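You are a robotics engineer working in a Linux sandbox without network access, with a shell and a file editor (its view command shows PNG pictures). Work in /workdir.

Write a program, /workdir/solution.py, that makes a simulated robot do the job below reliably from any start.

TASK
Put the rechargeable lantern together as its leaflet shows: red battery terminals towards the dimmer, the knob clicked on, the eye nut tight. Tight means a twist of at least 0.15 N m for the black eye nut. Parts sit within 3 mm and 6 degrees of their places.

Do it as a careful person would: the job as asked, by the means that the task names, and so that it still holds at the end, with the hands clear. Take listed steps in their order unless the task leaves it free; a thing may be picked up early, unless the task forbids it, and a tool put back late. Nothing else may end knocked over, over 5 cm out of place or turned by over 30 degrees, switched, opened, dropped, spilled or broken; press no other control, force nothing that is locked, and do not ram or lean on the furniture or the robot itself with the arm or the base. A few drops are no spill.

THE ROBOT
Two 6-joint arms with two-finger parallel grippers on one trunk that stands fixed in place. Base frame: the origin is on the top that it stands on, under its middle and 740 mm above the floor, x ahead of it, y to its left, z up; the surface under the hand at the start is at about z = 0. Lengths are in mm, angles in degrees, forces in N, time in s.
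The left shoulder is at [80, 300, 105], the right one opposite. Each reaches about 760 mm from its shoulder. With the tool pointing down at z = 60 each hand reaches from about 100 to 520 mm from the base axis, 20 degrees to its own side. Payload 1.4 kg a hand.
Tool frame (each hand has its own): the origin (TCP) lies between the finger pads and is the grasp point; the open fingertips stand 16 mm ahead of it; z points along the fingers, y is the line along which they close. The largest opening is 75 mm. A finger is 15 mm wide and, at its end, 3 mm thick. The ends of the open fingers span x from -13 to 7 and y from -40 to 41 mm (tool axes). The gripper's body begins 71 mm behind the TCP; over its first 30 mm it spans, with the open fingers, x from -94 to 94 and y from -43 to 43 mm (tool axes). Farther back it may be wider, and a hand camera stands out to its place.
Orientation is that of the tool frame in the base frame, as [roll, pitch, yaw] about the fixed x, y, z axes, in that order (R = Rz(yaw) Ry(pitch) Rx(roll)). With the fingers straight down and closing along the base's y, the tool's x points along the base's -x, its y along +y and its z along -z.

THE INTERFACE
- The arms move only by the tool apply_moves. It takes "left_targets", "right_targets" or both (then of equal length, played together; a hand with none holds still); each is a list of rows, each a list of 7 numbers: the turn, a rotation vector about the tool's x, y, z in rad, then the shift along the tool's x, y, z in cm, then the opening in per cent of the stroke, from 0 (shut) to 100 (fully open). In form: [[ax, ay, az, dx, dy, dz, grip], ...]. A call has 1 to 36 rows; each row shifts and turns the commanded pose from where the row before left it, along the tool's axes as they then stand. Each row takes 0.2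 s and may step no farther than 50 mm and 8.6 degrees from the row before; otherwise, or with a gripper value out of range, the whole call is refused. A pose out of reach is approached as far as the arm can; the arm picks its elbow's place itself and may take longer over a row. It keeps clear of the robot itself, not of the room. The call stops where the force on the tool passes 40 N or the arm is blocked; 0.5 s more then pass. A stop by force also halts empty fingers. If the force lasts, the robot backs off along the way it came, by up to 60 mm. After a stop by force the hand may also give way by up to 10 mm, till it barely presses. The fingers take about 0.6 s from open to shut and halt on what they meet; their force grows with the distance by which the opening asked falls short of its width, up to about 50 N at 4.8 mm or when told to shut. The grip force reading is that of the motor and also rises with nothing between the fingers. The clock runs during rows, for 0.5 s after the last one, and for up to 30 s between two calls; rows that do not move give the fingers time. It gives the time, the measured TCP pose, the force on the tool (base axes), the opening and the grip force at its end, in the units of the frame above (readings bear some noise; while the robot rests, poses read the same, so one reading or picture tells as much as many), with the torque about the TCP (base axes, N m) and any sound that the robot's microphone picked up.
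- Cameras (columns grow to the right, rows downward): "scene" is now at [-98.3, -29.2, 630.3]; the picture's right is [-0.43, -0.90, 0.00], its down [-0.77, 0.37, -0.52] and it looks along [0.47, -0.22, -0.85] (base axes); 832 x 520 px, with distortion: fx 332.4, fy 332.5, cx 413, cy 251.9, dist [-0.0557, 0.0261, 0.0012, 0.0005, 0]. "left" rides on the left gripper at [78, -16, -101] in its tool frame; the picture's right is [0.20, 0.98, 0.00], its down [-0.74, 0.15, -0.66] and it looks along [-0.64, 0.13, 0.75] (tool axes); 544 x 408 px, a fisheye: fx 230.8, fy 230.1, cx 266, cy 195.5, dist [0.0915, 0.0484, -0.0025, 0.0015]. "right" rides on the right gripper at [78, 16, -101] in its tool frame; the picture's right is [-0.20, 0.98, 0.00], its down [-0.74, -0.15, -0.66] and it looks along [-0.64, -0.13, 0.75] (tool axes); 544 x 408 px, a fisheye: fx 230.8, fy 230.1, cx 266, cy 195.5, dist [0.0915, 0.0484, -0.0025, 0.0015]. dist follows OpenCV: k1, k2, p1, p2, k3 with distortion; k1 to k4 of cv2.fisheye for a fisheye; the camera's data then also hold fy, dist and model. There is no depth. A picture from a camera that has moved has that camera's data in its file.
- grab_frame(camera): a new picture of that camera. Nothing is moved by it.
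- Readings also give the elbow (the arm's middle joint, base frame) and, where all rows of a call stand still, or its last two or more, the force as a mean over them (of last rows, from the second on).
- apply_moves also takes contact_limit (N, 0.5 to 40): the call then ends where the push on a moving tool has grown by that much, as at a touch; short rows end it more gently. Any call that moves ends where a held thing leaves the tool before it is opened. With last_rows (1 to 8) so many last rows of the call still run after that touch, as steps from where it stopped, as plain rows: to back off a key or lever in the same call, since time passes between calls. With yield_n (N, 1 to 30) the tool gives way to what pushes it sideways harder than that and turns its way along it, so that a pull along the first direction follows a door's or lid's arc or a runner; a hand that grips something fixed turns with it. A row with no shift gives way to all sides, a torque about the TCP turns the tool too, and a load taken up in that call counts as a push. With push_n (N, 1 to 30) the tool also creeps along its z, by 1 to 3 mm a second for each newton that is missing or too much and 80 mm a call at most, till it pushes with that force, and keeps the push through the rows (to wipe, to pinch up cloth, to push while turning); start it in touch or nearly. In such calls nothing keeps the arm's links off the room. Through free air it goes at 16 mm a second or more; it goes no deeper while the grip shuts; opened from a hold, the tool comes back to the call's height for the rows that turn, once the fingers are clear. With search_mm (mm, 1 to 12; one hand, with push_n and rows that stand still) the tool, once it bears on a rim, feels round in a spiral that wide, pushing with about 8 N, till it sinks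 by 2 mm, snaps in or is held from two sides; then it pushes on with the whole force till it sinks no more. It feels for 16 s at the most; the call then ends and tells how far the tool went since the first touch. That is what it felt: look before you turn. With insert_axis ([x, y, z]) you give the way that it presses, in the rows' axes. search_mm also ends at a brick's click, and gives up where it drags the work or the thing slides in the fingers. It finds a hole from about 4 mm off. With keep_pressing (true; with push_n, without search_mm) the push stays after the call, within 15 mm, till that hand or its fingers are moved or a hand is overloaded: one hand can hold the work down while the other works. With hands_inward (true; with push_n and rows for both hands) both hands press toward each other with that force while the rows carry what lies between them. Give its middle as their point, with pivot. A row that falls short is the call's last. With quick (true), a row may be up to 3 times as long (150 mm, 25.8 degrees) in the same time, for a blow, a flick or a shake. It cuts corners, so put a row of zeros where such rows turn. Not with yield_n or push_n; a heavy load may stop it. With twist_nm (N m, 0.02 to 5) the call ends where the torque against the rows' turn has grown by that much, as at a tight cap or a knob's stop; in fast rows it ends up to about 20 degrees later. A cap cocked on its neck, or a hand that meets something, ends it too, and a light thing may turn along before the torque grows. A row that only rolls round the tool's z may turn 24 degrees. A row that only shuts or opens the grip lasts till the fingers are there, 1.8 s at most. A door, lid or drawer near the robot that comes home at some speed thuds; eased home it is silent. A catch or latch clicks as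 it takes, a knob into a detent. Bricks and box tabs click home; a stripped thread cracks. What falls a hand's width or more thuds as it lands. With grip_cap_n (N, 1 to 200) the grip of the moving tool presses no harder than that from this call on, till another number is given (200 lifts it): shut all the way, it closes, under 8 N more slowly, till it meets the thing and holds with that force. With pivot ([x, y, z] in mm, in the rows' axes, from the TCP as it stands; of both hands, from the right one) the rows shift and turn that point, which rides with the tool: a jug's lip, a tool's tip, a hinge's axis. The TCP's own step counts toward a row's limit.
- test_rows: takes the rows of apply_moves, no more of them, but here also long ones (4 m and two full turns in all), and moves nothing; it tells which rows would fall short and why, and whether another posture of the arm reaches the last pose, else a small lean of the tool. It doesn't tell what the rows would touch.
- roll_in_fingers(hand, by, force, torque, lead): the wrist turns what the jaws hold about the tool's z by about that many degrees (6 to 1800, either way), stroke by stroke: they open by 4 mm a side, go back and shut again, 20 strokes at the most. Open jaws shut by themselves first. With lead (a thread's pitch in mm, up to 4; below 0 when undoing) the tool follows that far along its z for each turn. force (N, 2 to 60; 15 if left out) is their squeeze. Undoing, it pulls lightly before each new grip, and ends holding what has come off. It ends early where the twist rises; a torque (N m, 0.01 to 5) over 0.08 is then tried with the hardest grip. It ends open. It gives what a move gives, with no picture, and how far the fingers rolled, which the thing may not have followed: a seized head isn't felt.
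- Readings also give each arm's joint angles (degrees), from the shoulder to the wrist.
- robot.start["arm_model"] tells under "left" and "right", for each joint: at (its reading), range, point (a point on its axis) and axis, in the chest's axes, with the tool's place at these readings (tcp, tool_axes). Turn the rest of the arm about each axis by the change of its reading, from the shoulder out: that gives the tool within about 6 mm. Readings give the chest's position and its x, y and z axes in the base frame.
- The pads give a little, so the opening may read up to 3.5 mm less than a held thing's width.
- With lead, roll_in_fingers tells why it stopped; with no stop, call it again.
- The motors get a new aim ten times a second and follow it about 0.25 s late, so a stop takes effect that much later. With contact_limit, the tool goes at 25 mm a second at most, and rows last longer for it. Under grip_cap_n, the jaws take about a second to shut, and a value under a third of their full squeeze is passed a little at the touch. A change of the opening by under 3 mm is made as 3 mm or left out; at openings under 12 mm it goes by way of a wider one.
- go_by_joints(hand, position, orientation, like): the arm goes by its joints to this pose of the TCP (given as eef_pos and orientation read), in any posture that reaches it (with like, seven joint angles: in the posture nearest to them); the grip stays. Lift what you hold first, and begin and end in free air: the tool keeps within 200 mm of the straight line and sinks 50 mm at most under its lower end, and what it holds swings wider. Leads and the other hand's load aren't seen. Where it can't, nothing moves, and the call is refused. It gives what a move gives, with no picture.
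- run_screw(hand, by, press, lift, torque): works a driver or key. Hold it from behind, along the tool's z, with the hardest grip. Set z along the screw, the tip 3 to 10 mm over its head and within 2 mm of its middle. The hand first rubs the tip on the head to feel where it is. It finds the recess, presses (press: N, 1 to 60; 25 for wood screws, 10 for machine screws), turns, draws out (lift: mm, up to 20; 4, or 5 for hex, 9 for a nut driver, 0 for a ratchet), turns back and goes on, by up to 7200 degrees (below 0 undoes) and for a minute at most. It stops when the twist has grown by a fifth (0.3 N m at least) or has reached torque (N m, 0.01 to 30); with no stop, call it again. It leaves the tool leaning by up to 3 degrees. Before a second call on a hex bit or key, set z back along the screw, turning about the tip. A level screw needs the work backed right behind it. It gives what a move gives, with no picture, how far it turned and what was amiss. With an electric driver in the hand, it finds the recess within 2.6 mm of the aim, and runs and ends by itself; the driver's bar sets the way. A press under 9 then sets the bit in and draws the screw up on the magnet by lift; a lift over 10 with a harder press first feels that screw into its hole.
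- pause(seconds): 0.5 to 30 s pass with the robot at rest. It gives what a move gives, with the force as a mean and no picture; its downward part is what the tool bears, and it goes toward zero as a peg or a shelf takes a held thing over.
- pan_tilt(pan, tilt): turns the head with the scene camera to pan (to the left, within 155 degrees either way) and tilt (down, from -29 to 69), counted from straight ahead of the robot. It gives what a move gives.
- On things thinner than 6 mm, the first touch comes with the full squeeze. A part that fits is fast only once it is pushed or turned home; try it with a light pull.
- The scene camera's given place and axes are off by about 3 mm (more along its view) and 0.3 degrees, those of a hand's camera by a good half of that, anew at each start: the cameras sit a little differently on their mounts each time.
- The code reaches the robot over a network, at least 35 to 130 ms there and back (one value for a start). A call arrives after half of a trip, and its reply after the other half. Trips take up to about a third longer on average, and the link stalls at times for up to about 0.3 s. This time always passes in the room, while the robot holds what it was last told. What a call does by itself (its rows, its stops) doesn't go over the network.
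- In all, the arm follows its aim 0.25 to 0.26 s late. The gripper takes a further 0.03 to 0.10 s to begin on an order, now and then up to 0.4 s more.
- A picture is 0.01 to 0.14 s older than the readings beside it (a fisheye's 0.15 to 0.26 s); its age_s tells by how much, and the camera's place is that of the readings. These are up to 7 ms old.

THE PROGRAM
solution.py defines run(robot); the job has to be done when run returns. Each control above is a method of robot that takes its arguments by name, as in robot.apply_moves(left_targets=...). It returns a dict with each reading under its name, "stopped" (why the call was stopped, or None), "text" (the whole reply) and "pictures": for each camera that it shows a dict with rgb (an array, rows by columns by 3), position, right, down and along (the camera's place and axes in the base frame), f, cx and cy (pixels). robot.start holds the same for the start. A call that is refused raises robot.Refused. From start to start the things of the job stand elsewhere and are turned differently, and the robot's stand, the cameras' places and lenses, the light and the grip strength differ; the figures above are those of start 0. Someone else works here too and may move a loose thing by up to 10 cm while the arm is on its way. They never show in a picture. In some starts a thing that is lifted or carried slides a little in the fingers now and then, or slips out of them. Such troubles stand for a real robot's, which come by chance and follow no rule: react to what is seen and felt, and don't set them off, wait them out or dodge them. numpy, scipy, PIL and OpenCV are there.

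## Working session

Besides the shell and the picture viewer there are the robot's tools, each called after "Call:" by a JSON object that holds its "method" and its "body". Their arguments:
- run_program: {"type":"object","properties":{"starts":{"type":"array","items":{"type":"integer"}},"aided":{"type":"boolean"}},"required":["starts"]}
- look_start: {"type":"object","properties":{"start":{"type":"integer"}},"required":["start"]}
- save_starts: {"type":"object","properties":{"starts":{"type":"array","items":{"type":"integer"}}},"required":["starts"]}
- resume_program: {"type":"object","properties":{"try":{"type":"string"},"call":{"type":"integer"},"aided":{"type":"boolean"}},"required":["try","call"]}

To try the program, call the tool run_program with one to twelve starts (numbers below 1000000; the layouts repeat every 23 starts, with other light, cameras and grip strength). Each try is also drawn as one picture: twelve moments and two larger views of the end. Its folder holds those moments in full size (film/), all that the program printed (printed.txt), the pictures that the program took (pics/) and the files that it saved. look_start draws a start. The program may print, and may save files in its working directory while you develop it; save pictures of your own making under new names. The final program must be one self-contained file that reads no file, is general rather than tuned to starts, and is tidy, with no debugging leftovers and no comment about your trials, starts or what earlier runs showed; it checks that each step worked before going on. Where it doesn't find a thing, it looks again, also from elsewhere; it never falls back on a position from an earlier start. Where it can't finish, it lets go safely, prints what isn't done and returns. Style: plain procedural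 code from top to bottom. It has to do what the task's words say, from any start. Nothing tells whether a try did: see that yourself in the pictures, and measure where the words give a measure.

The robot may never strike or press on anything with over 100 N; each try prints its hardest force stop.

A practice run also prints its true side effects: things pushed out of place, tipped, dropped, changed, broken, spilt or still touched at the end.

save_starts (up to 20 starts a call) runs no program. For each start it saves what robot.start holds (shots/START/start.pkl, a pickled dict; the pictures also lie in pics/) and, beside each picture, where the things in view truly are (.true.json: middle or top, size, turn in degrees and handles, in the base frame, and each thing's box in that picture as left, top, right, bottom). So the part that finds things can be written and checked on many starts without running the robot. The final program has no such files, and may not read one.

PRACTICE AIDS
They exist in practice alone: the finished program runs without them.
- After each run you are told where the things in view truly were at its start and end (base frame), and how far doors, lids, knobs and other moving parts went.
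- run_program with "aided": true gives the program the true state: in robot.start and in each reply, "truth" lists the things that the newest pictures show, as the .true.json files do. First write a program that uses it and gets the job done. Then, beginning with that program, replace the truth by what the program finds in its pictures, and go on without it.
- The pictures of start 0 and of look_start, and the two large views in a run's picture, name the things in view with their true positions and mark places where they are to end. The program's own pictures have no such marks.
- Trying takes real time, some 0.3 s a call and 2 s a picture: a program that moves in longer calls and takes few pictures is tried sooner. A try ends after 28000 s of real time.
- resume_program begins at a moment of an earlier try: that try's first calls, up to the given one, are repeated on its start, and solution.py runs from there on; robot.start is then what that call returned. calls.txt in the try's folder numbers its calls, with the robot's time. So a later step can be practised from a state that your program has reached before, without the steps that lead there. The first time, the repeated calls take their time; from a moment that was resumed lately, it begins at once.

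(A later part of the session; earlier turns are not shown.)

Call:
{"method": "run_program", "body": {"starts": [143,155,159,160,156,145,144,146,147,148,151,152], "aided": true}}

```text
start 143: the program ran to its end; ended at 1979 s after 1109 calls; force stops 0; side effects: none; picture: runs/027_start143/film.png
truly, at the start (base frame, mm): lantern base middle [330.0, -45.0, 79.0], turned 57.0 degrees; blue battery middle [-71.0, 125.0, 17.0], turned 152.0 degrees; blue battery middle [289.0, -152.0, 17.0], turned -173.0 degrees; dimmer switch middle [148.0, 156.0, 27.0], turned 150.0 degrees; lantern deck middle [158.0, -15.0, 18.0], turned -21.0 degrees; reflector ring middle [464.0, -67.0, 7.0], turned 5.0 degrees; lamp column middle [391.0, -125.0, 32.0], turned 67.0 degrees; clear globe middle [505.0, -217.0, 42.0], turned 90.0 degrees; lantern hood middle [245.0, -245.0, 14.0], turned 54.0 degrees; yellow dimmer knob middle [0.0, 108.0, 8.0], turned -112.0 degrees; black eye nut middle [370.0, -414.0, 15.0], turned -112.0 degrees; lantern leaflet middle [458.0, 133.0, 133.0], turned -51.0 degrees
truly, at the end (base frame, mm): lantern base middle [332.0, -48.0, 79.0], turned 54.0 degrees; lantern deck middle [332.0, -48.0, 41.0], turned 55.0 degrees; reflector ring middle [332.0, -49.0, 53.0], turned -91.0 degrees; lamp column middle [333.0, -47.0, 91.0], turned 127.0 degrees; clear globe middle [332.0, -48.0, 89.0], turned 94.0 degrees; lantern hood middle [332.0, -48.0, 138.0], turned 13.0 degrees; yellow dimmer knob middle [362.0, -70.0, 56.0], turned 166.0 degrees; black eye nut middle [332.0, -48.0, 167.0], turned 133.0 degrees; clamp disc middle [-460.0, 505.0, 5.0], turned -35.0 degrees; scrap tray middle [-488.0, 360.0, 12.0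], turned -35.0 degrees
placed 10 cpu 146 real 4318

start 155: the program ran to its end; ended at 1962 s after 1132 calls; force stops 0; side effects: none; picture: runs/027_start155/film.png
truly, at the start (base frame, mm): lantern base middle [422.0, -151.0, 79.0], turned -51.0 degrees; blue battery middle [293.0, -319.0, 17.0], turned -61.0 degrees; blue battery middle [410.0, -320.0, 17.0], turned 111.0 degrees; dimmer switch middle [295.0, -211.0, 27.0], turned -11.0 degrees; lantern deck middle [286.0, -37.0, 18.0], turned 7.0 degrees; reflector ring middle [192.0, -196.0, 7.0], turned 50.0 degrees; lamp column middle [579.0, -329.0, 32.0], turned -85.0 degrees; clear globe middle [394.0, -421.0, 42.0], turned -71.0 degrees; lantern hood middle [559.0, -246.0, 14.0], turned 48.0 degrees; yellow dimmer knob middle [291.0, -268.0, 8.0], turned 96.0 degrees; black eye nut middle [476.0, -418.0, 15.0], turned 112.0 degrees; lantern leaflet middle [640.0, -37.0, 133.0], turned -57.0 degrees
truly, at the end (base frame, mm): lantern base middle [389.0, 167.0, 79.0], turned -53.0 degrees; lantern deck middle [389.0, 166.0, 42.0], turned -52.0 degrees; reflector ring middle [390.0, 167.0, 53.0], turned -103.0 degrees; lamp column middle [389.0, 167.0, 91.0], turned 31.0 degrees; clear globe middle [390.0, 166.0, 89.0], turned 25.0 degrees; lantern hood middle [389.0, 166.0, 138.0], turned 53.0 degrees; yellow dimmer knob middle [358.0, 143.0, 56.0], turned 129.0 degrees; black eye nut middle [389.0, 167.0, 167.0], turned 4.0 degrees; clamp disc middle [-46.0, 627.0, 5.0], turned -58.0 degrees; burnt transformer middle [-110.0, 717.0, 14.0], turned -38.0 degrees; scrap tray middle [-129.0, 505.0, 12.0], turned -58.0 degrees; new transformer middle [-221.0, 643.0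, 14.0], turned 12.0 degrees; amplifier chassis middle [-317.0, 835.0, 27.0], turned -58.0 degrees
placed 10 cpu 76 real 4245

start 159: the program ran to its end; ended at 1716 s after 1128 calls; force stops 0; side effects: none; picture: runs/027_start159/film.png
truly, at the start (base frame, mm): lantern base middle [301.0, -168.0, 79.0], turned 26.0 degrees; blue battery middle [475.0, -160.0, 17.0], turned 41.0 degrees; blue battery middle [343.0, 5.0, 17.0], turned -23.0 degrees; dimmer switch middle [147.0, -166.0, 27.0], turned -84.0 degrees; lantern deck middle [160.0, 57.0, 18.0], turned 114.0 degrees; reflector ring middle [223.0, -325.0, 7.0], turned -12.0 degrees; lamp column middle [399.0, -359.0, 32.0], turned -51.0 degrees; clear globe middle [375.0, -436.0, 42.0], turned 116.0 degrees; lantern hood middle [489.0, -304.0, 14.0], turned -44.0 degrees; yellow dimmer knob middle [223.0, 152.0, 8.0], turned 83.0 degrees; black eye nut middle [396.0, -120.0, 15.0], turned 15.0 degrees; lantern leaflet middle [540.0, -3.0, 133.0], turned -56.0 degrees
truly, at the end (base frame, mm): lantern base middle [292.0, -169.0, 79.0], turned 29.0 degrees; lantern deck middle [291.0, -169.0, 42.0], turned 30.0 degrees; reflector ring middle [291.0, -170.0, 53.0], turned -102.0 degrees; lamp column middle [293.0, -170.0, 91.0], turned 51.0 degrees; clear globe middle [292.0, -169.0, 89.0], turned -142.0 degrees; lantern hood middle [292.0, -169.0, 138.0], turned -25.0 degrees; yellow dimmer knob middle [310.0, -202.0, 56.0], turned -168.0 degrees; black eye nut middle [292.0, -169.0, 167.0], turned -112.0 degrees; clamp disc middle [-207.0, 643.0, 5.0], turned -54.0 degrees; burnt transformer middle [-276.0, 729.0, 14.0], turned -34.0 degrees; scrap tray middle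 [-282.0, 516.0, 12.0], turned -54.0 degrees
placed 10 cpu 54 real 4251

start 160: the program ran to its end; ended at 1837 s after 1163 calls; force stops 0; side effects: none; picture: runs/027_start160/film.png
truly, at the start (base frame, mm): lantern base middle [381.0, -125.0, 79.0], turned -141.0 degrees; blue battery middle [218.0, -205.0, 17.0], turned 121.0 degrees; blue battery middle [239.0, -71.0, 17.0], turned 4.0 degrees; dimmer switch middle [251.0, 133.0, 27.0], turned -85.0 degrees; lantern deck middle [324.0, 20.0, 18.0], turned 39.0 degrees; reflector ring middle [595.0, -380.0, 7.0], turned 96.0 degrees; lamp column middle [526.0, -450.0, 32.0], turned 26.0 degrees; clear globe middle [518.0, -333.0, 42.0], turned 173.0 degrees; lantern hood middle [224.0, -307.0, 14.0], turned -127.0 degrees; yellow dimmer knob middle [262.0, -176.0, 8.0], turned 127.0 degrees; black eye nut middle [334.0, -297.0, 15.0], turned 9.0 degrees; lantern leaflet middle [573.0, 5.0, 133.0], turned -57.0 degrees
truly, at the end (base frame, mm): lantern base middle [375.0, -139.0, 79.0], turned -156.0 degrees; blue battery middle [353.0, -152.0, 21.0], turned -156.0 degrees; blue battery middle [400.0, -131.0, 21.0], turned -156.0 degrees; dimmer switch middle [360.0, -104.0, 31.0], turned -156.0 degrees; lantern deck middle [375.0, -139.0, 41.0], turned -156.0 degrees; reflector ring middle [374.0, -139.0, 53.0], turned 1.0 degrees; lamp column middle [375.0, -138.0, 91.0], turned 12.0 degrees; clear globe middle [375.0, -139.0, 89.0], turned 178.0 degrees; lantern hood middle [375.0, -140.0, 138.0], turned -65.0 degrees; yellow dimmer knob middle [360.0, -104.0, 56.0], turned -50.0 degrees; black eye nut middle [375.0, -139.0, 167.0], turned -141.0 degrees; clamp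 disc middle [-128.0, 661.0, 5.0], turned -57.0 degrees; burnt transformer middle [-192.0, 749.0, 14.0], turned -37.0 degrees; scrap tray middle [-210.0, 537.0, 12.0], turned -57.0 degrees; new transformer middle [-302.0, 675.0, 14.0], turned 13.0 degrees
placed 10 cpu 74 real 4295

start 156: the program ran to its end; ended at 1218 s after 831 calls; force stops 0; side effects: none; picture: runs/027_start156/film.png
truly, at the start (base frame, mm): lantern base middle [451.0, -259.0, 79.0], turned 124.0 degrees; blue battery middle [448.0, -88.0, 17.0], turned 124.0 degrees; blue battery middle [526.0, -104.0, 17.0], turned 26.0 degrees; dimmer switch middle [272.0, -16.0, 27.0], turned 150.0 degrees; lantern deck middle [343.0, -113.0, 18.0], turned -151.0 degrees; reflector ring middle [218.0, 43.0, 7.0], turned 44.0 degrees; lamp column middle [327.0, -290.0, 32.0], turned 3.0 degrees; clear globe middle [519.0, -402.0, 42.0], turned -4.0 degrees; lantern hood middle [332.0, -419.0, 14.0], turned -127.0 degrees; yellow dimmer knob middle [126.0, 62.0, 8.0], turned -144.0 degrees; black eye nut middle [588.0, -242.0, 15.0], turned 137.0 degrees; lantern leaflet middle [611.0, 30.0, 133.0], turned -59.0 degrees
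truly, at the end (base frame, mm): lantern base middle [449.0, -258.0, 79.0], turned 121.0 degrees; blue battery middle [459.0, -281.0, 21.0], turned 120.0 degrees; blue battery middle [433.0, -236.0, 22.0], turned 121.0 degrees; black eye nut middle [449.0, -258.0, 167.0], turned -13.0 degrees; clamp disc middle [-52.0, 687.0, 5.0], turned -59.0 degrees; scrap tray middle [-138.0, 567.0, 12.0], turned -59.0 degrees; burnt transformer middle [-113.0, 778.0, 14.0], turned -39.0 degrees; new transformer middle [-226.0, 707.0, 14.0], turned 11.0 degrees
placed 10 cpu 57 real 3278

start 145: the program ran to its end; ended at 1853 s after 1122 calls; force stops 0; side effects: none; picture: runs/027_start145/film.png
truly, at the start (base frame, mm): lantern base middle [428.0, -73.0, 79.0], turned -86.0 degrees; blue battery middle [423.0, 208.0, 17.0], turned -106.0 degrees; blue battery middle [274.0, 182.0, 17.0], turned -8.0 degrees; dimmer switch middle [438.0, 448.0, 27.0], turned -171.0 degrees; lantern deck middle [416.0, 335.0, 18.0], turned 114.0 degrees; reflector ring middle [443.0, 78.0, 7.0], turned -110.0 degrees; lamp column middle [232.0, -153.0, 32.0], turned 105.0 degrees; clear globe middle [311.0, -167.0, 42.0], turned 93.0 degrees; lantern hood middle [134.0, 177.0, 14.0], turned 39.0 degrees; black eye nut middle [141.0, -61.0, 15.0], turned 155.0 degrees; lantern leaflet middle [619.0, 135.0, 133.0], turned -90.0 degrees
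truly, at the end (base frame, mm): lantern base middle [417.0, -76.0, 79.0], turned -103.0 degrees; lantern deck middle [417.0, -76.0, 41.0], turned -103.0 degrees; reflector ring middle [418.0, -76.0, 53.0], turned 93.0 degrees; lamp column middle [418.0, -77.0, 91.0], turned 145.0 degrees; clear globe middle [418.0, -76.0, 89.0], turned 162.0 degrees; lantern hood middle [417.0, -76.0, 138.0], turned -52.0 degrees; yellow dimmer knob middle [380.0, -68.0, 56.0], turned -164.0 degrees; black eye nut middle [417.0, -76.0, 167.0], turned -165.0 degrees; light bulb middle [90.0, -692.0, -73.0], turned 120.0 degrees
placed 10 cpu 65 real 4245

start 144: the program ran to its end; ended at 1636 s after 1012 calls; force stops 0; side effects: none; picture: runs/027_start144/film.png
truly, at the start (base frame, mm): lantern base middle [327.0, -456.0, 79.0], turned 155.0 degrees; blue battery middle [199.0, -185.0, 17.0], turned 73.0 degrees; blue battery middle [133.0, -96.0, 17.0], turned 92.0 degrees; dimmer switch middle [438.0, -414.0, 27.0], turned 4.0 degrees; lantern deck middle [298.0, -24.0, 18.0], turned 86.0 degrees; reflector ring middle [210.0, -619.0, 7.0], turned -16.0 degrees; lamp column middle [285.0, -700.0, 32.0], turned -89.0 degrees; clear globe middle [537.0, -626.0, 42.0], turned 20.0 degrees; lantern hood middle [143.0, -413.0, 14.0], turned 33.0 degrees; yellow dimmer knob middle [355.0, -315.0, 8.0], turned -9.0 degrees; black eye nut middle [449.0, -664.0, 15.0], turned -137.0 degrees
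truly, at the end (base frame, mm): lantern deck middle [326.0, -456.0, 41.0], turned 149.0 degrees; new transformer middle [-25.0, 642.0, 14.0], turned -8.0 degrees; burnt transformer middle [104.0, 673.0, 14.0], turned -58.0 degrees; clamp disc middle [134.0, 568.0, 5.0], turned -78.0 degrees; scrap tray middle [14.0, 481.0, 12.0], turned -78.0 degrees; amplifier chassis middle [-50.0, 856.0, 27.0], turned -78.0 degrees
placed 10 cpu 74 real 4306

start 146: the program ran to its end; ended at 1409 s after 882 calls; force stops 0; side effects: none; picture: runs/027_start146/film.png
truly, at the start (base frame, mm): lantern base middle [269.0, -378.0, 79.0], turned 165.0 degrees; blue battery middle [159.0, -311.0, 17.0], turned -166.0 degrees; blue battery middle [225.0, -44.0, 17.0], turned 81.0 degrees; dimmer switch middle [365.0, 1.0, 27.0], turned 99.0 degrees; lantern deck middle [315.0, -197.0, 18.0], turned 159.0 degrees; reflector ring middle [406.0, -379.0, 7.0], turned -157.0 degrees; lamp column middle [431.0, -655.0, 32.0], turned -22.0 degrees; clear globe middle [319.0, -750.0, 42.0], turned -128.0 degrees; lantern hood middle [302.0, -641.0, 14.0], turned 134.0 degrees; yellow dimmer knob middle [150.0, -239.0, 8.0], turned 157.0 degrees; black eye nut middle [172.0, -576.0, 15.0], turned -162.0 degrees; lantern leaflet middle [553.0, -330.0, 133.0], turned -86.0 degrees; clamp disc middle [250.0, 565.0, 5.0], turned -85.0 degrees; scrap tray middle [120.0, 494.0, 12.0], turned -85.0 degrees; burnt transformer middle [235.0, 673.0, 14.0], turned -65.0 degrees
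truly, at the end (base frame, mm): dimmer switch middle [87.0, -529.0, 31.0], turned -46.0 degrees; lantern deck middle [60.0, -555.0, 42.0], turned 136.0 degrees; lantern hood middle [59.0, -556.0, 138.0], turned 68.0 degrees; black eye nut middle [60.0, -556.0, 167.0], turned 41.0 degrees; new transformer middle [103.0, 659.0, 14.0], turned -15.0 degrees; scrap tray middle [120.0, 494.0, 12.0], turned -85.0 degrees; burnt transformer middle [235.0, 673.0, 14.0], turned -65.0 degrees; clamp disc middle [250.0, 565.0, 5.0], turned -85.0 degrees; amplifier chassis middle [106.0, 874.0, 27.0], turned -85.0 degrees
placed 10 cpu 58 real 3637

start 147: the program ran to its end; ended at 1314 s after 848 calls; force stops 0; side effects: none; picture: runs/027_start147/film.png
truly, at the start (base frame, mm): lantern base middle [404.0, -128.0, 79.0], turned -108.0 degrees; blue battery middle [84.0, -151.0, 17.0], turned -67.0 degrees; blue battery middle [268.0, -279.0, 17.0], turned -123.0 degrees; dimmer switch middle [332.0, 147.0, 27.0], turned -118.0 degrees; lantern deck middle [210.0, -14.0, 18.0], turned -69.0 degrees; reflector ring middle [202.0, -231.0, 7.0], turned -172.0 degrees; lamp column middle [543.0, -254.0, 32.0], turned 45.0 degrees; clear globe middle [601.0, -438.0, 42.0], turned -66.0 degrees; lantern hood middle [478.0, -326.0, 14.0], turned -3.0 degrees; yellow dimmer knob middle [126.0, -68.0, 8.0], turned -146.0 degrees; black eye nut middle [328.0, -259.0, 15.0], turned 43.0 degrees; lantern leaflet middle [610.0, -23.0, 133.0], turned -47.0 degrees
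truly, at the end (base frame, mm): lantern base middle [397.0, -132.0, 79.0], turned -121.0 degrees; blue battery middle [413.0, -110.0, 22.0], turned -120.0 degrees; blue battery middle [387.0, -155.0, 22.0], turned -120.0 degrees; dimmer switch middle [365.0, -113.0, 31.0], turned 60.0 degrees; lantern deck middle [397.0, -132.0, 41.0], turned -122.0 degrees; reflector ring middle [397.0, -132.0, 53.0], turned 42.0 degrees; lamp column middle [397.0, -132.0, 91.0], turned 40.0 degrees; clear globe middle [397.0, -132.0, 89.0], turned 26.0 degrees; lantern hood middle [397.0, -132.0, 138.0], turned 35.0 degrees; yellow dimmer knob middle [365.0, -113.0, 56.0], turned 164.0 degrees; black eye nut middle [397.0, -132.0, 167.0], turned -103.0 degrees; clamp disc middle [-194.0, 546.0, 5.0], turned -49.0 degrees; burnt transformer middle [-271.0, 623.0, 14.0], turned -29.0 degrees; scrap tray middle [-255.0, 411.0, 12.0], turned -49.0 degrees
placed 10 cpu 63 real 3475

start 148: the program ran to its end; ended at 1589 s after 986 calls; force stops 0; side effects: none; picture: runs/027_start148/film.png
truly, at the start (base frame, mm): lantern base middle [189.0, -180.0, 79.0], turned 17.0 degrees; blue battery middle [45.0, 160.0, 17.0], turned 7.0 degrees; blue battery middle [251.0, -33.0, 17.0], turned -44.0 degrees; dimmer switch middle [80.0, -129.0, 27.0], turned 100.0 degrees; lantern deck middle [126.0, 57.0, 18.0], turned -122.0 degrees; reflector ring middle [428.0, -103.0, 7.0], turned 102.0 degrees; lamp column middle [493.0, -417.0, 32.0], turned 28.0 degrees; clear globe middle [466.0, -296.0, 42.0], turned -149.0 degrees; lantern hood middle [287.0, -292.0, 14.0], turned 164.0 degrees; yellow dimmer knob middle [142.0, 240.0, 8.0], turned 68.0 degrees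; black eye nut middle [441.0, -374.0, 15.0], turned 58.0 degrees; lantern leaflet middle [469.0, 102.0, 133.0], turned -45.0 degrees
truly, at the end (base frame, mm): lantern base middle [282.0, -556.0, 79.0], turned -63.0 degrees; lantern deck middle [281.0, -555.0, 42.0], turned -63.0 degrees; reflector ring middle [281.0, -555.0, 53.0], turned 17.0 degrees; lamp column middle [281.0, -555.0, 91.0], turned -46.0 degrees; clear globe middle [281.0, -555.0, 89.0], turned -161.0 degrees; lantern hood middle [281.0, -555.0, 138.0], turned 11.0 degrees; yellow dimmer knob middle [248.0, -573.0, 56.0], turned 87.0 degrees; black eye nut middle [282.0, -556.0, 167.0], turned -107.0 degrees; clamp disc middle [-380.0, 572.0, 5.0], turned -43.0 degrees; scrap tray middle [-428.0, 432.0, 12.0], turned -43.0 degrees; burnt transformer middle [-464.0, 642.0, 14.0], turned -23.0 degrees
placed 10 cpu 83 real 3942

start 151: the program ran to its end; ended at 2266 s after 1447 calls; force stops 0; side effects: none; picture: runs/027_start151/film.png
truly, at the start (base frame, mm): lantern base middle [308.0, -117.0, 79.0], turned -50.0 degrees; blue battery middle [509.0, -160.0, 17.0], turned 95.0 degrees; blue battery middle [80.0, -137.0, 17.0], turned 151.0 degrees; dimmer switch middle [350.0, 17.0, 27.0], turned -122.0 degrees; lantern deck middle [182.0, 12.0, 18.0], turned 61.0 degrees; reflector ring middle [424.0, -368.0, 7.0], turned 136.0 degrees; lamp column middle [387.0, -42.0, 32.0], turned 162.0 degrees; clear globe middle [370.0, -259.0, 42.0], turned 135.0 degrees; lantern hood middle [614.0, -300.0, 14.0], turned -12.0 degrees; yellow dimmer knob middle [187.0, 181.0, 8.0], turned 96.0 degrees; black eye nut middle [500.0, -310.0, 15.0], turned -139.0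 degrees; lantern leaflet middle [534.0, 71.0, 133.0], turned -50.0 degrees
truly, at the end (base frame, mm): lantern base middle [315.0, -118.0, 79.0], turned -49.0 degrees; dimmer switch middle [286.0, -143.0, 31.0], turned -49.0 degrees; lantern deck middle [314.0, -118.0, 42.0], turned -50.0 degrees; reflector ring middle [314.0, -118.0, 53.0], turned 177.0 degrees; lamp column middle [314.0, -118.0, 91.0], turned -146.0 degrees; clear globe middle [314.0, -118.0, 89.0], turned -134.0 degrees; lantern hood middle [314.0, -117.0, 138.0], turned -22.0 degrees; yellow dimmer knob middle [286.0, -143.0, 56.0], turned 8.0 degrees; black eye nut middle [315.0, -118.0, 167.0], turned 39.0 degrees; clamp disc middle [-245.0, 633.0, 5.0], turned -50.0 degrees; burnt transformer middle [-319.0, 713.0, 14.0], turned -30.0 degrees; scrap tray middle [-310.0, 500.0, 12.0], turned -50.0 degrees
placed 10 cpu 88 real 4902

start 152: the program ran to its end; ended at 1269 s after 826 calls; force stops 0; side effects: none; picture: runs/027_start152/film.png
truly, at the start (base frame, mm): lantern base middle [189.0, -111.0, 79.0], turned 130.0 degrees; blue battery middle [405.0, -238.0, 17.0], turned 25.0 degrees; blue battery middle [241.0, -244.0, 17.0], turned 80.0 degrees; dimmer switch middle [378.0, -37.0, 27.0], turned -88.0 degrees; lantern deck middle [196.0, 74.0, 18.0], turned 39.0 degrees; reflector ring middle [453.0, -375.0, 7.0], turned -153.0 degrees; lamp column middle [595.0, -363.0, 32.0], turned -102.0 degrees; clear globe middle [491.0, -217.0, 42.0], turned 48.0 degrees; lantern hood middle [345.0, -160.0, 14.0], turned 105.0 degrees; yellow dimmer knob middle [331.0, 86.0, 8.0], turned -136.0 degrees; black eye nut middle [540.0, -302.0, 15.0],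 turned 65.0 degrees; lantern leaflet middle [576.0, 66.0, 133.0], turned -53.0 degrees
truly, at the end (base frame, mm): lantern base middle [221.0, -84.0, 79.0], turned 87.0 degrees; lantern deck middle [221.0, -85.0, 41.0], turned 89.0 degrees; reflector ring middle [221.0, -85.0, 53.0], turned 154.0 degrees; lamp column middle [221.0, -84.0, 91.0], turned 4.0 degrees; clear globe middle [221.0, -85.0, 89.0], turned 66.0 degrees; lantern hood middle [221.0, -84.0, 138.0], turned -178.0 degrees; yellow dimmer knob middle [259.0, -86.0, 56.0], turned 33.0 degrees; black eye nut middle [221.0, -84.0, 167.0], turned -104.0 degrees; clamp disc middle [-133.0, 617.0, 5.0], turned -52.0 degrees; burnt transformer middle [-205.0, 699.0, 14.0], turned -32.0 degrees; scrap tray middle [-202.0, 486.0, 12.0], turned -52.0 degrees; new transformer middle [-308.0, 614.0, 14.0], turned 18.0 degrees
placed 10 cpu 62 real 3286
```

```bash
cd /workdir/dev; cat sm; for s in 143 155 159 160 156 145 144 146 147 148 151 152; do echo "== $s"; ./sm 27_$s | cut -c1-200; done
```

```text
#!/bin/bash
# summary of mishaps
for r in "$@"; do echo "== $r"; d=/workdir/runs/$(printf %03d $((10#${r%%_*})))_start${r#*_}
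grep -E "DROP|PRINT|support|fallen (True|False)|lean [0-9]|TRUTH|Error|!! .*(left the tool|force)|survey\(" $d/log.txt | sed -E 's/  */ /g; s/support\([a-z]*,\([a-z,]*\),[a-z ]*,\((base|None).*\) -> [0-9.]*/sup \1/; s/-> \((left|right),.* tilt/\1 tilt/; s/TRUTH .*\((.[^(]*)\)\]/DONE \1/; s/PRINT Trying again://' | grep -v "practice drop" | cut -c1-${W:-130} | awk '/ sup /{printf "%s ", $(NF>3?(index($0,"[ ")==1?5:4):NF); next} {print}'; done
== 143
== 27_143
[ 6] survey((base,first battery,second battery,dimmer,deck,knob),((0.4,base,<160.3,-7.5,0.0,0>),(0.9,base,<332.3,-38.9,0.0,0>),(0.
[ 34] DONE 'tern base', [330.0, -45.0, 79.0], 57.0, 0, [0.0, 159.0]
[ 80] DONE 'e battery', [342.0, -21.0, 21.0], 57.0, 0, [4.0, 39.0]
0.95 0.94 0.88 0.90 [ 180] -> True on base fallen False mid [311.93 -62.31 22.26] lean 1 TRUE [314.0, -65.0, 22.0] 58.0 4
[ 180] DONE 'e battery', [341.0, -22.0, 21.0], 58.0, 0, [4.0, 39.0]
0.64 0.68 [ 244] -> True on None fallen True mid [363.73 -61.21 34.86] lean 20 TRUE [365.0, -60.0, 35.0] -121.0 20
[ 244]  the dimmer does not sit right.
0.77 [ 262] -> True on None fallen True mid [364.93 -62.18 35.12] lean 18 TRUE [365.0, -60.0, 35.0] -121.0 20
[ 262] right tilt -13/6 > -30/0 lean 18 > 0
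[ 277] -> <380.0,-240.0,0.0,100> lean 0
0.94 0.94 [ 296] -> True on None fallen False mid [ 380.77 -239.68 27. ] lean 0 TRUE [380.0, -238.0, 27.0] 98.0 0
[ 340] DONE 'er switch', [362.0, -65.0, 31.0], 57.0, 0, [4.0, 58.0]
[ 392] DONE 'tern deck', [330.0, -45.0, 42.0], 58.0, 0, [24.0, 59.0]
[ 469] DONE 'mmer knob', [362.0, -65.0, 56.0], 170.0, 0, [48.0, 63.0]
[ 537] DONE 'ctor ring', [330.0, -44.0, 54.0], -86.0, 0, [47.0, 60.0]
[ 588] DONE 'mp column', [329.0, -46.0, 91.0], 123.0, 0, [59.0, 123.0]
[ 625] DONE 'ear globe', [330.0, -44.0, 89.0], 98.0, 0, [47.0, 131.0]
[ 667] DONE 'tern hood', [329.0, -44.0, 139.0], 20.0, 0, [125.0, 152.0]
0.71 0.71 0.71 0.93 0.94 0.94 [ 741] -> True on None fallen True mid [213. -2.9 15. ] lean 89 TRUE [215.0, -1.0, 14.0] 99.0 90
[ 741]  the nut does not sit right.
0.99 0.99 1.00 [ 759] -> True on None fallen True mid [213.06 -2.78 12.87] lean 90 TRUE [215.0, -1.0, 14.0] 99.0 90
[ 759] right tilt 40/-3 > -50/0 lean 90 > 0
[ 778] -> <160.0,20.0,0.0,-130> lean 0
1.01 1.00 1.00 [ 801] -> True on None fallen False mid [158.66 20.31 15.5 ] lean 0 TRUE [161.0, 22.0, 15.0] 4.0 0
[1102] DONE 'k eye nut', [332.0, -48.0, 167.0], 133.0, 0, [152.0, 183.0]
[1102] PRINT The lantern is together.
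== 155
== 27_155
[ 6] survey((base,first battery,second battery,dimmer,deck,knob),((0.4,base,<289.0,-38.5,0.0,0>),(0.8,base,<425.2,-149.8,0.0,0>),(
[ 76] DONE 'tern base', [392.0, 167.0, 79.0], -50.0, 0, [0.0, 159.0]
[ 151] DONE 'e battery', [410.0, -320.0, 17.0], 111.0, 0, [0.0, 35.0]
[ 231] DONE 'e battery', [379.0, 189.0, 22.0], -51.0, 2, [4.0, 39.0]
[ 302] DONE 'er switch', [364.0, 142.0, 31.0], 128.0, 0, [4.0, 58.0]
[ 361] DONE 'tern deck', [394.0, 167.0, 42.0], -50.0, 0, [24.0, 59.0]
[ 444] DONE 'mmer knob', [364.0, 142.0, 56.0], 131.0, 0, [48.0, 63.0]
[ 512] DONE 'ctor ring', [393.0, 167.0, 54.0], -102.0, 0, [47.0, 60.0]
[ 600] DONE 'mp column', [393.0, 167.0, 91.0], 32.0, 0, [59.0, 123.0]
[ 702] DONE 'ear globe', [394.0, 166.0, 89.0], 27.0, 0, [47.0, 131.0]
[ 778] DONE 'tern hood', [394.0, 166.0, 139.0], 57.0, 0, [125.0, 152.0]
[1125] DONE 'k eye nut', [389.0, 167.0, 167.0], 4.0, 0, [152.0, 183.0]
[1125] PRINT The lantern is together.
== 159
== 27_159
[ 6] survey((base,first battery,second battery,dimmer,deck,knob),((0.4,base,<160.9,62.1,0.0,0>),(0.8,base,<302.2,-160.9,0.0,0>),(0
[ 35] DONE 'tern base', [301.0, -168.0, 79.0], 26.0, 0, [0.0, 159.0]
[ 76] DONE 'e battery', [343.0, 5.0, 17.0], -23.0, 0, [0.0, 35.0]
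[ 122]  the right hand was stopped: out of reach.
[ 126] DONE 'e battery', [268.0, -182.0, 21.0], 27.0, 0, [4.0, 39.0]
[ 341]  the dimmer does not go into its seat.
[ 343] -> <300.0,-540.0,0.0,0> lean 0
[ 514] DONE 'er switch', [311.0, -201.0, 31.0], 31.0, 0, [4.0, 58.0]
[ 561] DONE 'tern deck', [292.0, -168.0, 42.0], 32.0, 0, [24.0, 59.0]
[ 659] DONE 'mmer knob', [312.0, -200.0, 56.0], -166.0, 0, [48.0, 63.0]
[ 697] DONE 'ctor ring', [291.0, -168.0, 54.0], -100.0, 0, [47.0, 60.0]
[ 743] DONE 'mp column', [292.0, -168.0, 91.0], 53.0, 0, [59.0, 123.0]
[ 784] DONE 'ear globe', [292.0, -168.0, 89.0], -140.0, 0, [47.0, 131.0]
[ 825] DONE 'tern hood', [292.0, -168.0, 139.0], -22.0, 0, [125.0, 152.0]
[1121] DONE 'k eye nut', [292.0, -169.0, 167.0], -112.0, 0, [152.0, 183.0]
[1121] PRINT The lantern is together.
== 160
== 27_160
[ 6] survey((base,first battery,second battery,dimmer,deck,knob),((0.4,base,<320.0,16.8,0.0,0>),(0.9,base,<376.0,-125.4,0.0,0>),(0
[ 44] DONE 'tern base', [381.0, -125.0, 79.0], -141.0, 0, [0.0, 159.0]
[ 127] DONE 'e battery', [239.0, -71.0, 17.0], 4.0, 0, [0.0, 35.0]
[ 153] !! stopped in row 7 (right hand): the held thing left the tool; the commanded pose is now the measured one
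[ 153]  the right hand was stopped: stopped in row 7 (right hand): the held thing left the tool; the commanded pose is now the mea
1.03 1.03 1.03 [ 169] -> True on None fallen False mid [179.01 -57.38 17.5 ] lean 0 TRUE [176.0, -62.0, 17.0] -1.0 0
[ 214] DONE 'e battery', [401.0, -112.0, 21.0], -139.0, 0, [4.0, 39.0]
[ 467]  the dimmer does not go into its seat.
[ 469] -> <400.0,-400.0,0.0,160> lean 0
[ 526] DONE 'er switch', [356.0, -104.0, 31.0], -136.0, 0, [4.0, 58.0]
[ 585] DONE 'tern deck', [384.0, -131.0, 42.0], -136.0, 0, [24.0, 59.0]
[ 633] DONE 'mmer knob', [357.0, -104.0, 56.0], -29.0, 0, [48.0, 63.0]
[ 712] DONE 'ctor ring', [382.0, -132.0, 54.0], 22.0, 0, [47.0, 60.0]
[ 761] DONE 'mp column', [382.0, -131.0, 91.0], 33.0, 0, [59.0, 123.0]
[ 801] DONE 'ear globe', [383.0, -132.0, 89.0], -161.0, 0, [47.0, 131.0]
[ 841] DONE 'tern hood', [383.0, -132.0, 139.0], -44.0, 0, [125.0, 152.0]
[1156] DONE 'k eye nut', [375.0, -139.0, 167.0], -141.0, 0, [152.0, 183.0]
[1156] PRINT The lantern is together.
== 156
== 27_156
[ 6] survey((base,first battery,second battery,dimmer,deck,knob),((0.4,base,<340.5,-110.8,0.0,0>),(0.9,base,<443.5,-254.5,0.0,0>),
[ 33] DONE 'tern base', [451.0, -259.0, 79.0], 124.0, 0, [0.0, 159.0]
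[ 109] DONE 'e battery', [434.0, -238.0, 23.0], 124.0, 0, [5.0, 40.0]
[ 160] DONE 'e battery', [433.0, -237.0, 22.0], 124.0, 1, [4.0, 40.0]
0.66 0.67 0.66 [ 228] -> True on base fallen False mid [ 480.23 -231.97 30.72] lean 0 TRUE [482.0, -236.0, 31.0] 125.0 0
[ 228] DONE 'er switch', [482.0, -236.0, 31.0], 125.0, 0, [4.0, 58.0]
[ 281] DONE 'tern deck', [451.0, -257.0, 42.0], 123.0, 0, [24.0, 59.0]
[ 328] DONE 'mmer knob', [481.0, -235.0, 56.0], -87.0, 0, [48.0, 63.0]
[ 373] DONE 'ctor ring', [449.0, -257.0, 54.0], -21.0, 0, [47.0, 60.0]
[ 419] DONE 'mp column', [450.0, -257.0, 91.0], 68.0, 0, [59.0, 123.0]
[ 459] DONE 'ear globe', [449.0, -257.0, 89.0], -20.0, 0, [47.0, 131.0]
[ 500] DONE 'tern hood', [450.0, -257.0, 139.0], -143.0, 0, [125.0, 152.0]
[ 824] DONE 'k eye nut', [449.0, -258.0, 167.0], -13.0, 0, [152.0, 183.0]
[ 824] PRINT The lantern is together.
== 145
== 27_145
[ 6] survey((base,first battery,second battery,dimmer,deck,knob),((0.9,base,<426.5,-73.7,0.0,0>),(0.7,battery,<272.6,178.4,0.0,-15
[ 34] DONE 'tern base', [428.0, -73.0, 79.0], -86.0, 0, [0.0, 159.0]
[ 124] DONE 'e battery', [432.0, -98.0, 22.0], -85.0, 3, [4.0, 40.0]
[ 223] DONE 'e battery', [432.0, -98.0, 22.0], -86.0, 3, [4.0, 40.0]
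[ 296] DONE 'er switch', [390.0, -75.0, 31.0], -86.0, 0, [4.0, 58.0]
[ 312] !! stopped in row 6 (left hand): the held thing left the tool; the commanded pose is now the measured one
[ 312]  the left hand was stopped: stopped in row 6 (left hand): the held thing left the tool; the commanded pose is now the measu
1.23 1.23 1.23 [ 328] -> True on None fallen False mid [415.29 337.44 17.5 ] lean 0 TRUE [414.0, 335.0, 18.0] 114.0 0
[ 379] !! stopped in row 8 (right hand): the held thing left the tool; the commanded pose is now the measured one
[ 379]  the right hand was stopped: stopped in row 8 (right hand): the held thing left the tool; the commanded pose is now the mea
1.20 1.20 1.20 [ 395] -> True on None fallen False mid [259.02 -19.6 17.5 ] lean 0 TRUE [261.0, -20.0, 18.0] -98.0 0
[ 448] DONE 'tern deck', [429.0, -73.0, 42.0], -87.0, 0, [24.0, 59.0]
[ 532] DONE 'mmer knob', [390.0, -75.0, 56.0], -147.0, 0, [48.0, 63.0]
[ 626] DONE 'ctor ring', [429.0, -71.0, 54.0], 113.0, 0, [47.0, 60.0]
[ 675] DONE 'mp column', [428.0, -74.0, 91.0], 152.0, 0, [59.0, 123.0]
[ 713] DONE 'ear globe', [428.0, -71.0, 89.0], 178.0, 0, [47.0, 131.0]
[ 785] DONE 'tern hood', [428.0, -72.0, 139.0], -38.0, 0, [125.0, 152.0]
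[1115] DONE 'k eye nut', [417.0, -76.0, 167.0], -165.0, 0, [152.0, 183.0]
[1115] PRINT The lantern is together.
== 144
== 27_144
[ 6] survey((base,first battery,second battery,dimmer,deck,knob),((0.4,base,<290.6,-26.2,0.0,0>),(0.8,base,<322.0,-455.1,0.0,0>),(
[ 57] DONE 'tern base', [327.0, -456.0, 79.0], 155.0, 0, [0.0, 159.0]
[ 104] DONE 'e battery', [302.0, -448.0, 21.0], 155.0, 0, [4.0, 39.0]
0.88 0.89 0.90 0.90 [ 163] -> True on base fallen False mid [ 351.11 -471.69 21.49] lean 0 TRUE [349.0, -470.0, 21.0] 154.0 0
[ 163] DONE 'e battery', [349.0, -470.0, 21.0], 154.0, 0, [4.0, 39.0]
[ 207] DONE 'er switch', [343.0, -422.0, 31.0], -24.0, 0, [4.0, 58.0]
[ 261] DONE 'tern deck', [327.0, -455.0, 42.0], 155.0, 0, [24.0, 59.0]
[ 302] DONE 'mmer knob', [343.0, -422.0, 56.0], 157.0, 0, [48.0, 63.0]
[ 343] DONE 'ctor ring', [326.0, -455.0, 54.0], 20.0, 0, [47.0, 60.0]
[ 355] survey((column,globe,hood,nut)) t=41
[ 430] DONE 'mp column', [327.0, -455.0, 91.0], -34.0, 0, [59.0, 123.0]
[ 480] !! stopped in row 8 (right hand): the held thing left the tool; the commanded pose is now the measured one
[ 480]  the right hand was stopped: stopped in row 8 (right hand): the held thing left the tool; the commanded pose is now the mea
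0.96 0.96 0.95 [ 496] -> True on None fallen False mid [ 221.71 -544.69 42. ] lean 0 TRUE [219.0, -540.0, 42.0] 20.0 0
[ 534] DONE 'ear globe', [326.0, -455.0, 89.0], 93.0, 0, [47.0, 131.0]
[ 577] DONE 'tern hood', [326.0, -455.0, 139.0], 48.0, 0, [125.0, 152.0]
[1006] DONE 'k eye nut', [327.0, -456.0, 167.0], 41.0, 0, [152.0, 183.0]
[1006] PRINT The lantern is together.
== 146
== 27_146
[ 6] survey((base,first battery,second battery,dimmer,deck,knob),((0.4,base,<321.1,-201.2,0.0,0>),(0.2,base,<311.1,-669.7,0.0,0>),
[ 60] DONE 'tern base', [64.0, -559.0, 79.0], 141.0, 0, [0.0, 159.0]
[ 132] DONE 'e battery', [225.0, -44.0, 17.0], 81.0, 0, [0.0, 35.0]
[ 176] DONE 'e battery', [83.0, -578.0, 21.0], 141.0, 0, [4.0, 39.0]
[ 220] DONE 'er switch', [88.0, -531.0, 31.0], -39.0, 0, [4.0, 58.0]
[ 273] DONE 'tern deck', [65.0, -560.0, 42.0], 140.0, 0, [24.0, 59.0]
[ 334] DONE 'mmer knob', [89.0, -530.0, 56.0], -163.0, 0, [48.0, 63.0]
[ 373] DONE 'ctor ring', [65.0, -561.0, 54.0], 12.0, 0, [47.0, 60.0]
[ 449] DONE 'mp column', [65.0, -559.0, 91.0], 39.0, 0, [59.0, 123.0]
[ 519] DONE 'ear globe', [64.0, -560.0, 89.0], -119.0, 0, [47.0, 131.0]
[ 561] DONE 'tern hood', [64.0, -560.0, 139.0], 75.0, 0, [125.0, 152.0]
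[ 876] DONE 'k eye nut', [60.0, -556.0, 167.0], 41.0, 0, [152.0, 183.0]
[ 876] PRINT The lantern is together.
== 147
== 27_147
[ 6] survey((base,first battery,second battery,dimmer,deck,knob),((0.4,base,<211.7,-17.2,0.0,0>),(0.9,base,<408.2,-130.2,0.0,0>),(
[ 34] DONE 'tern base', [404.0, -128.0, 79.0], -108.0, 0, [0.0, 159.0]
[ 74] DONE 'e battery', [399.0, -154.0, 22.0], -107.0, 2, [4.0, 39.0]
[ 118] DONE 'e battery', [399.0, -154.0, 22.0], -107.0, 2, [4.0, 39.0]
[ 227] DONE 'er switch', [368.0, -116.0, 31.0], 72.0, 0, [4.0, 58.0]
[ 278] DONE 'tern deck', [405.0, -128.0, 42.0], -108.0, 0, [24.0, 59.0]
[ 325] DONE 'mmer knob', [368.0, -117.0, 56.0], 176.0, 0, [48.0, 63.0]
[ 380] DONE 'ctor ring', [403.0, -129.0, 54.0], 53.0, 0, [47.0, 60.0]
[ 432] DONE 'mp column', [404.0, -128.0, 91.0], 50.0, 0, [59.0, 123.0]
[ 507] DONE 'ear globe', [404.0, -128.0, 89.0], 37.0, 0, [47.0, 131.0]
[ 547] DONE 'tern hood', [404.0, -127.0, 139.0], 49.0, 0, [125.0, 152.0]
[ 841] DONE 'k eye nut', [397.0, -132.0, 167.0], -103.0, 0, [152.0, 183.0]
[ 841] PRINT The lantern is together.
== 148
== 27_148
[ 6] survey((base,first battery,second battery,dimmer,deck,knob),((0.4,base,<126.3,55.3,0.0,0>),(0.8,base,<194.2,-182.7,0.0,0>),(0
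[ 62] DONE 'tern base', [319.0, -160.0, 79.0], 21.0, 0, [0.0, 159.0]
[ 106] DONE 'e battery', [342.0, -148.0, 21.0], 20.0, 1, [4.0, 39.0]
[ 198]  the right hand was stopped: out of reach.
[ 202] DONE 'e battery', [325.0, -156.0, 21.0], 23.0, 1, [4.0, 39.0]
[ 210] survey((dimmer,deck,knob,reflector,column,globe)) t=35
0.71 0.79 0.82 0.80 [ 282] -> True on base fallen False mid [ 318.75 -204.55 30.98] lean 0 TRUE [318.0, -203.0, 31.0] 24.0 0
[ 282] DONE 'er switch', [318.0, -203.0, 31.0], 24.0, 0, [4.0, 58.0]
[ 296]  no free way for the right hand.
[ 298] -> <280.0,-560.0,0.0,-60> lean 0
[ 395] DONE 'tern deck', [282.0, -555.0, 42.0], -59.0, 0, [24.0, 59.0]
[ 475] DONE 'mmer knob', [250.0, -574.0, 56.0], 90.0, 0, [48.0, 63.0]
[ 517] DONE 'ctor ring', [281.0, -555.0, 54.0], 23.0, 0, [47.0, 60.0]
[ 571] DONE 'mp column', [282.0, -554.0, 91.0], -42.0, 0, [59.0, 123.0]
[ 612] DONE 'ear globe', [283.0, -556.0, 89.0], -157.0, 0, [47.0, 131.0]
[ 656] DONE 'tern hood', [282.0, -556.0, 139.0], 15.0, 0, [125.0, 152.0]
[ 980] DONE 'k eye nut', [282.0, -556.0, 167.0], -107.0, 0, [152.0, 183.0]
[ 980] PRINT The lantern is together.
== 151
== 27_151
[ 6] survey((base,first battery,second battery,dimmer,deck,knob),((0.4,base,<179.7,11.8,0.0,0>),(0.9,base,<307.5,-119.6,0.0,0>),(0
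[ 34] DONE 'tern base', [308.0, -117.0, 79.0], -50.0, 0, [0.0, 159.0]
[ 253]  the first battery does not go into its seat.
[ 255] -> <360.0,-480.0,0.0,20> lean 0
[ 340] DONE 'e battery', [80.0, -137.0, 17.0], 151.0, 0, [0.0, 35.0]
[ 355] !! stopped in row 9 (right hand): the held thing left the tool; the commanded pose is now the measured one
[ 355]  the right hand was stopped: stopped in row 9 (right hand): the held thing left the tool; the commanded pose is now the mea
1.09 0.88 0.92 [ 371] -> True on None fallen True mid [ 52.83 -123.55 12.55] lean 93 TRUE [55.0, -127.0, 11.0] -30.0 90
[ 371] left tilt -33/1 > 48/0 lean 93 > 12
1.05 1.05 1.05 [ 405] -> True on None fallen True mid [ 52.92 -125.15 13.38] lean 91 TRUE [55.0, -127.0, 11.0] -30.0 90
[ 405] left tilt -31/1 > 48/0 lean 91 > 12
[ 424] -> <36.8,638.8,2.2,20> lean 11
0.97 0.97 0.97 [ 443] -> True on None fallen False mid [ 34.52 642.7 17.5 ] lean 0 TRUE [34.0, 638.0, 17.0] 21.0 0
[ 494] DONE 'e battery', [294.0, -95.0, 21.0], -52.0, 0, [4.0, 39.0]
[ 694]  the dimmer does not go into its seat.
[ 696] -> <340.0,-500.0,0.0,0> lean 0
[ 751] DONE 'er switch', [288.0, -142.0, 31.0], -47.0, 0, [4.0, 58.0]
[ 853] DONE 'tern deck', [317.0, -117.0, 42.0], -47.0, 0, [24.0, 59.0]
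[ 931] DONE 'mmer knob', [288.0, -142.0, 56.0], 9.0, 0, [48.0, 63.0]
[ 971] DONE 'ctor ring', [316.0, -117.0, 54.0], 178.0, 0, [47.0, 60.0]
[1020] DONE 'mp column', [316.0, -117.0, 91.0], -145.0, 0, [59.0, 123.0]
[1059] DONE 'ear globe', [316.0, -117.0, 89.0], -132.0, 0, [47.0, 131.0]
[1133] DONE 'tern hood', [317.0, -117.0, 139.0], -21.0, 0, [125.0, 152.0]
[1440] DONE 'k eye nut', [315.0, -118.0, 167.0], 39.0, 0, [152.0, 183.0]
[1440] PRINT The lantern is together.
== 152
== 27_152
[ 6] survey((base,first battery,second battery,dimmer,deck,knob),((0.4,base,<196.5,70.9,0.0,0>),(0.9,base,<192.2,-112.5,0.0,0>),(0
[ 61] DONE 'tern base', [221.0, -84.0, 79.0], 90.0, 0, [0.0, 159.0]
[ 108] DONE 'e battery', [241.0, -244.0, 17.0], 80.0, 0, [0.0, 35.0]
[ 154] DONE 'e battery', [219.0, -110.0, 21.0], 90.0, 1, [4.0, 39.0]
[ 203] DONE 'er switch', [260.0, -83.0, 31.0], -89.0, 0, [4.0, 58.0]
[ 251] DONE 'tern deck', [221.0, -84.0, 42.0], 92.0, 0, [24.0, 59.0]
[ 316] DONE 'mmer knob', [259.0, -84.0, 56.0], 36.0, 0, [48.0, 63.0]
[ 359] DONE 'ctor ring', [221.0, -85.0, 54.0], 157.0, 0, [47.0, 60.0]
[ 435] DONE 'mp column', [221.0, -83.0, 91.0], 7.0, 0, [59.0, 123.0]
[ 475] DONE 'ear globe', [221.0, -84.0, 89.0], 69.0, 0, [47.0, 131.0]
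[ 515] DONE 'tern hood', [221.0, -84.0, 139.0], -174.0, 0, [125.0, 152.0]
[ 819] DONE 'k eye nut', [221.0, -84.0, 167.0], -104.0, 0, [152.0, 183.0]
[ 819] PRINT The lantern is together.
```

```bash
cd /workdir/dev; cat lg; cat rel.py; W=190 ./lg 27_159 126 200 | grep -v "sight(right,\(hood\|globe\|nut\|column\|reflector\|knob\|deck\)" | head -90
```

```text
#!/bin/bash
# lg run_start [from to] : log without the routine lines
d=$(ls -d /workdir/runs/$(printf %03d $((10#${1%%_*})))_* | head -1); [[ $1 == *_* ]] && d=/workdir/runs/$(printf %03d $((10#${1%%_*})))_start${1#*_}
awk -v a=${2:-0} -v b=${3:-99999} '{n=substr($0,2,4)+0} n>=a && n<=b' $d/log.txt | grep -v -E "${SKIP:-glide|sink|park\(|-> True $|look\(|travel\(.*miss|sight\(.*-> True|set_gap.*force 0|^  File|^ |locate\(|back_off|examine\(|place_part\(|approach_seat\(|seat\(}" | sed 's/-> None//; s/  */ /g; s/ t=[0-9]*$//' | cut -c1-${W:-170}
from ov import *
# rel.py run from to hand name [step]: true part pose relative to its seat (base axes), base pose, force in base-part axes
KN=dict(base='lantern base', battery='battery', dimmer='switch', deck='deck', knob='knob', reflector='reflector', column='column', globe='globe', hood='hood', nut='eye nut')
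r,a,b,h,name=sys.argv[1],int(sys.argv[2]),int(sys.argv[3]),sys.argv[4],sys.argv[5].replace('_',' '); st=int(sys.argv[6]) if len(sys.argv)>6 else 1; B=None
for n,k,kw,c in load(r)['calls']:
    t=c.get('truth')
    if t: B=([x for x in t if 'lantern base' in x['name']] or [B])[0]
    if t and a<=n<=b and h+'_eef_pos' in c and (n-a)%st==0:
        P=[x for x in t if KN[KIND[name]] in x['name']]
        if not P: continue
        x=min(P,key=lambda x:norm(np.array(x['centre'])-c[h+'_eef_pos']))
        F=shift(*B['centre'][:2])@turn(Z,B['yaw'])@SEAT[name]
        d=moved(inv(F),np.array([x['centre'],c[h+'_eef_pos']]))
        print(n,'d',d[0,:2].round(1),'foot',x['foot_top_z'][0]-SEAT[name][2,3],'yaw',int((x['yaw']-B['yaw']+180)%360-180),'tilt',x['tilt'],'base',[int(v) for v in B['centre'][:2]],int(B['yaw']),'hand',d[1].round(1),'F',(F[:3,:3].T@c[h+'_ft_force']).round().astype(int))
[ 126] TRUTH [('tern base', [292.0, -172.0, 79.0], 27.0, 0, [0.0, 159.0]), ('e battery', [314.0, -158.0, 21.0], 27.0, 0, [4.0, 39.0]), ('e battery', [268.0, -182.0, 21.0], 27.0, 0, [4.0, 39.
[ 130] -> True errors [-0.43 0.35 -0.36 -2.08 -2.6 0.28] [ 1.7 1.1 -3.4 -0.1 -0.3 0. -10. -6.8 0. ]
[ 130] plan_part(dimmer,10)
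[ 130] -> (right,(<0.0,4.1,34.4,90>,(17,0,30,(90,270),0)),None) tilt -35/0
[ 130] pick(right,dimmer,(<0.0,4.1,34.4,90>,(17,0,30,(90,270),0)))
[ 134] refine(right,first battery) -> True q0.58 s7 d[-0.06 0.05 -0.22 0.01 0.04 0.01] [26.05 2.78 3.18] tilt [-0.58 -0.03]
[ 134] refine(right,second battery) -> True q0.62 s3 d[-0.23 -0.14 -1.26 0.2 -0.08 0.07] [-26.23 2.86 3.24] tilt [-0.08 -0.2 ]
[ 137] settle(right,<140.8,-169.0,59.5,-173>,2) err [-0.41 -0.17 0.76] [-0.47 -0.11 0.17]
[ 138] refine(right,first battery) -> True q0.55 s0 d[-0. 0. -0.03 -0.02 0.02 0.01] [26.04 2.73 3.19] tilt [-0.56 -0.02]
[ 138] refine(right,second battery) -> True q0.59 s1 d[-0.01 -0.07 -0.36 0.16 0. -0.34] [-26.25 2.76 2.95] tilt [-0.09 -0.36]
[ 140] settle(right,<141.1,-168.8,34.5,-173>,1.1) err [0.22 0.97 0.09] [-0.11 0.15 -0.16]
[ 141] refine(right,dimmer,6) -> True q0.78 s2 <145.2,-168.3,0.1,97>
[ 142] set_gap(right,0){'grip_cap_n': 35} gap 29.3 force 30.5
[ 144] check_hold(right,dimmer) -> right q0.84 s1 d[ 0.15 0.03 -0.04 -0.4 -0.22 -0.1 ] held [16.35 0.15 30.21] mid [ 144.84 -168.27 80.68] yaw 97 tilt 0.4 TRUE [146.0, -166.0, 80.0] -84.0 0
[ 144] mount(right,dimmer)
[ 148] check_hold(right,dimmer) -> right q0.81 s2 d[0.17 0.29 0.31 0.43 0. 0.12] held [16.41 0.31 29.79] mid [ 311.17 -207.6 78.25] yaw -152 tilt 0.7 TRUE [314.0, -206.0, 80.0] 27.0 2
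[ 149] refine(right,first battery) -> True q0.86 s1 d[ 0.04 0.03 -0.01 0.03 0.01 -0.11] [26.1 2.81 3.15] tilt [-0.55 -0.04]
[ 149] refine(right,second battery) -> True q0.86 s3 d[-0.3 -0.06 0.02 -0.17 0.37 -0.67] [-26.62 2.63 2.87] tilt [ 0.23 -0.18]
[ 152] check_hold(right,dimmer) -> right q0.88 s1 d[-0.02 0.33 0.12 0.21 -0.03 0.25] held [16.58 0.17 29.55] mid [ 360.24 -157.06 77.65] yaw -151 tilt 0.1 TRUE [361.0, -157.0, 79.0] 28.0 1
[ 153] refine(right,first battery) -> True q0.83 s1 d[-0.07 -0.1 -0.07 -0.08 0.09 -0.02] [26.04 2.73 3.09] tilt [-0.46 0.04]
[ 153] refine(right,second battery) -> True q0.62 s1 d[ 0.09 0.12 0. 0.01 -0.18 -0.03] [-26.57 2.8 2.92] tilt [ 0.05 -0.21]
[ 155] -> 180.0 
[ 155] line_up(right,dimmer,180.0)
[ 156] settle(right,<310.8,-210.7,53.6,-63>,2,[17, 0, 30]) err [-0.51 0.64 1.18] [-0.28 0.09 -0.07]
[ 157] check_hold(right,dimmer) -> right q0.78 s1 d[-0.01 0.24 0.25 -0.11 0.11 -0.16] held [16.63 0.16 29.17] mid [ 308.91 -207.22 48.8 ] yaw -153 tilt 0.2 TRUE [309.0, -205.0, 49.0] 27.0 1
[ 157] refine(right,base) -> True q0.91 s2 <291.8,-174.0,-0.0,27>
[ 161] settle(right,<310.7,-210.4,51.4,-63>,0.8,[17, 0, 30]) err [0.71 0.42 1.05] [ 0.24 -0.16 -0.13]
[ 161] -> <310.7,-210.4,37.4,-63> 
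[ 161] push_in(right,dimmer,<310.7,-210.4,37.4,-63>)
[ 161] feel_in(right,dimmer,<310.7,-210.4,37.4,-63>,10,0.5,1)
```

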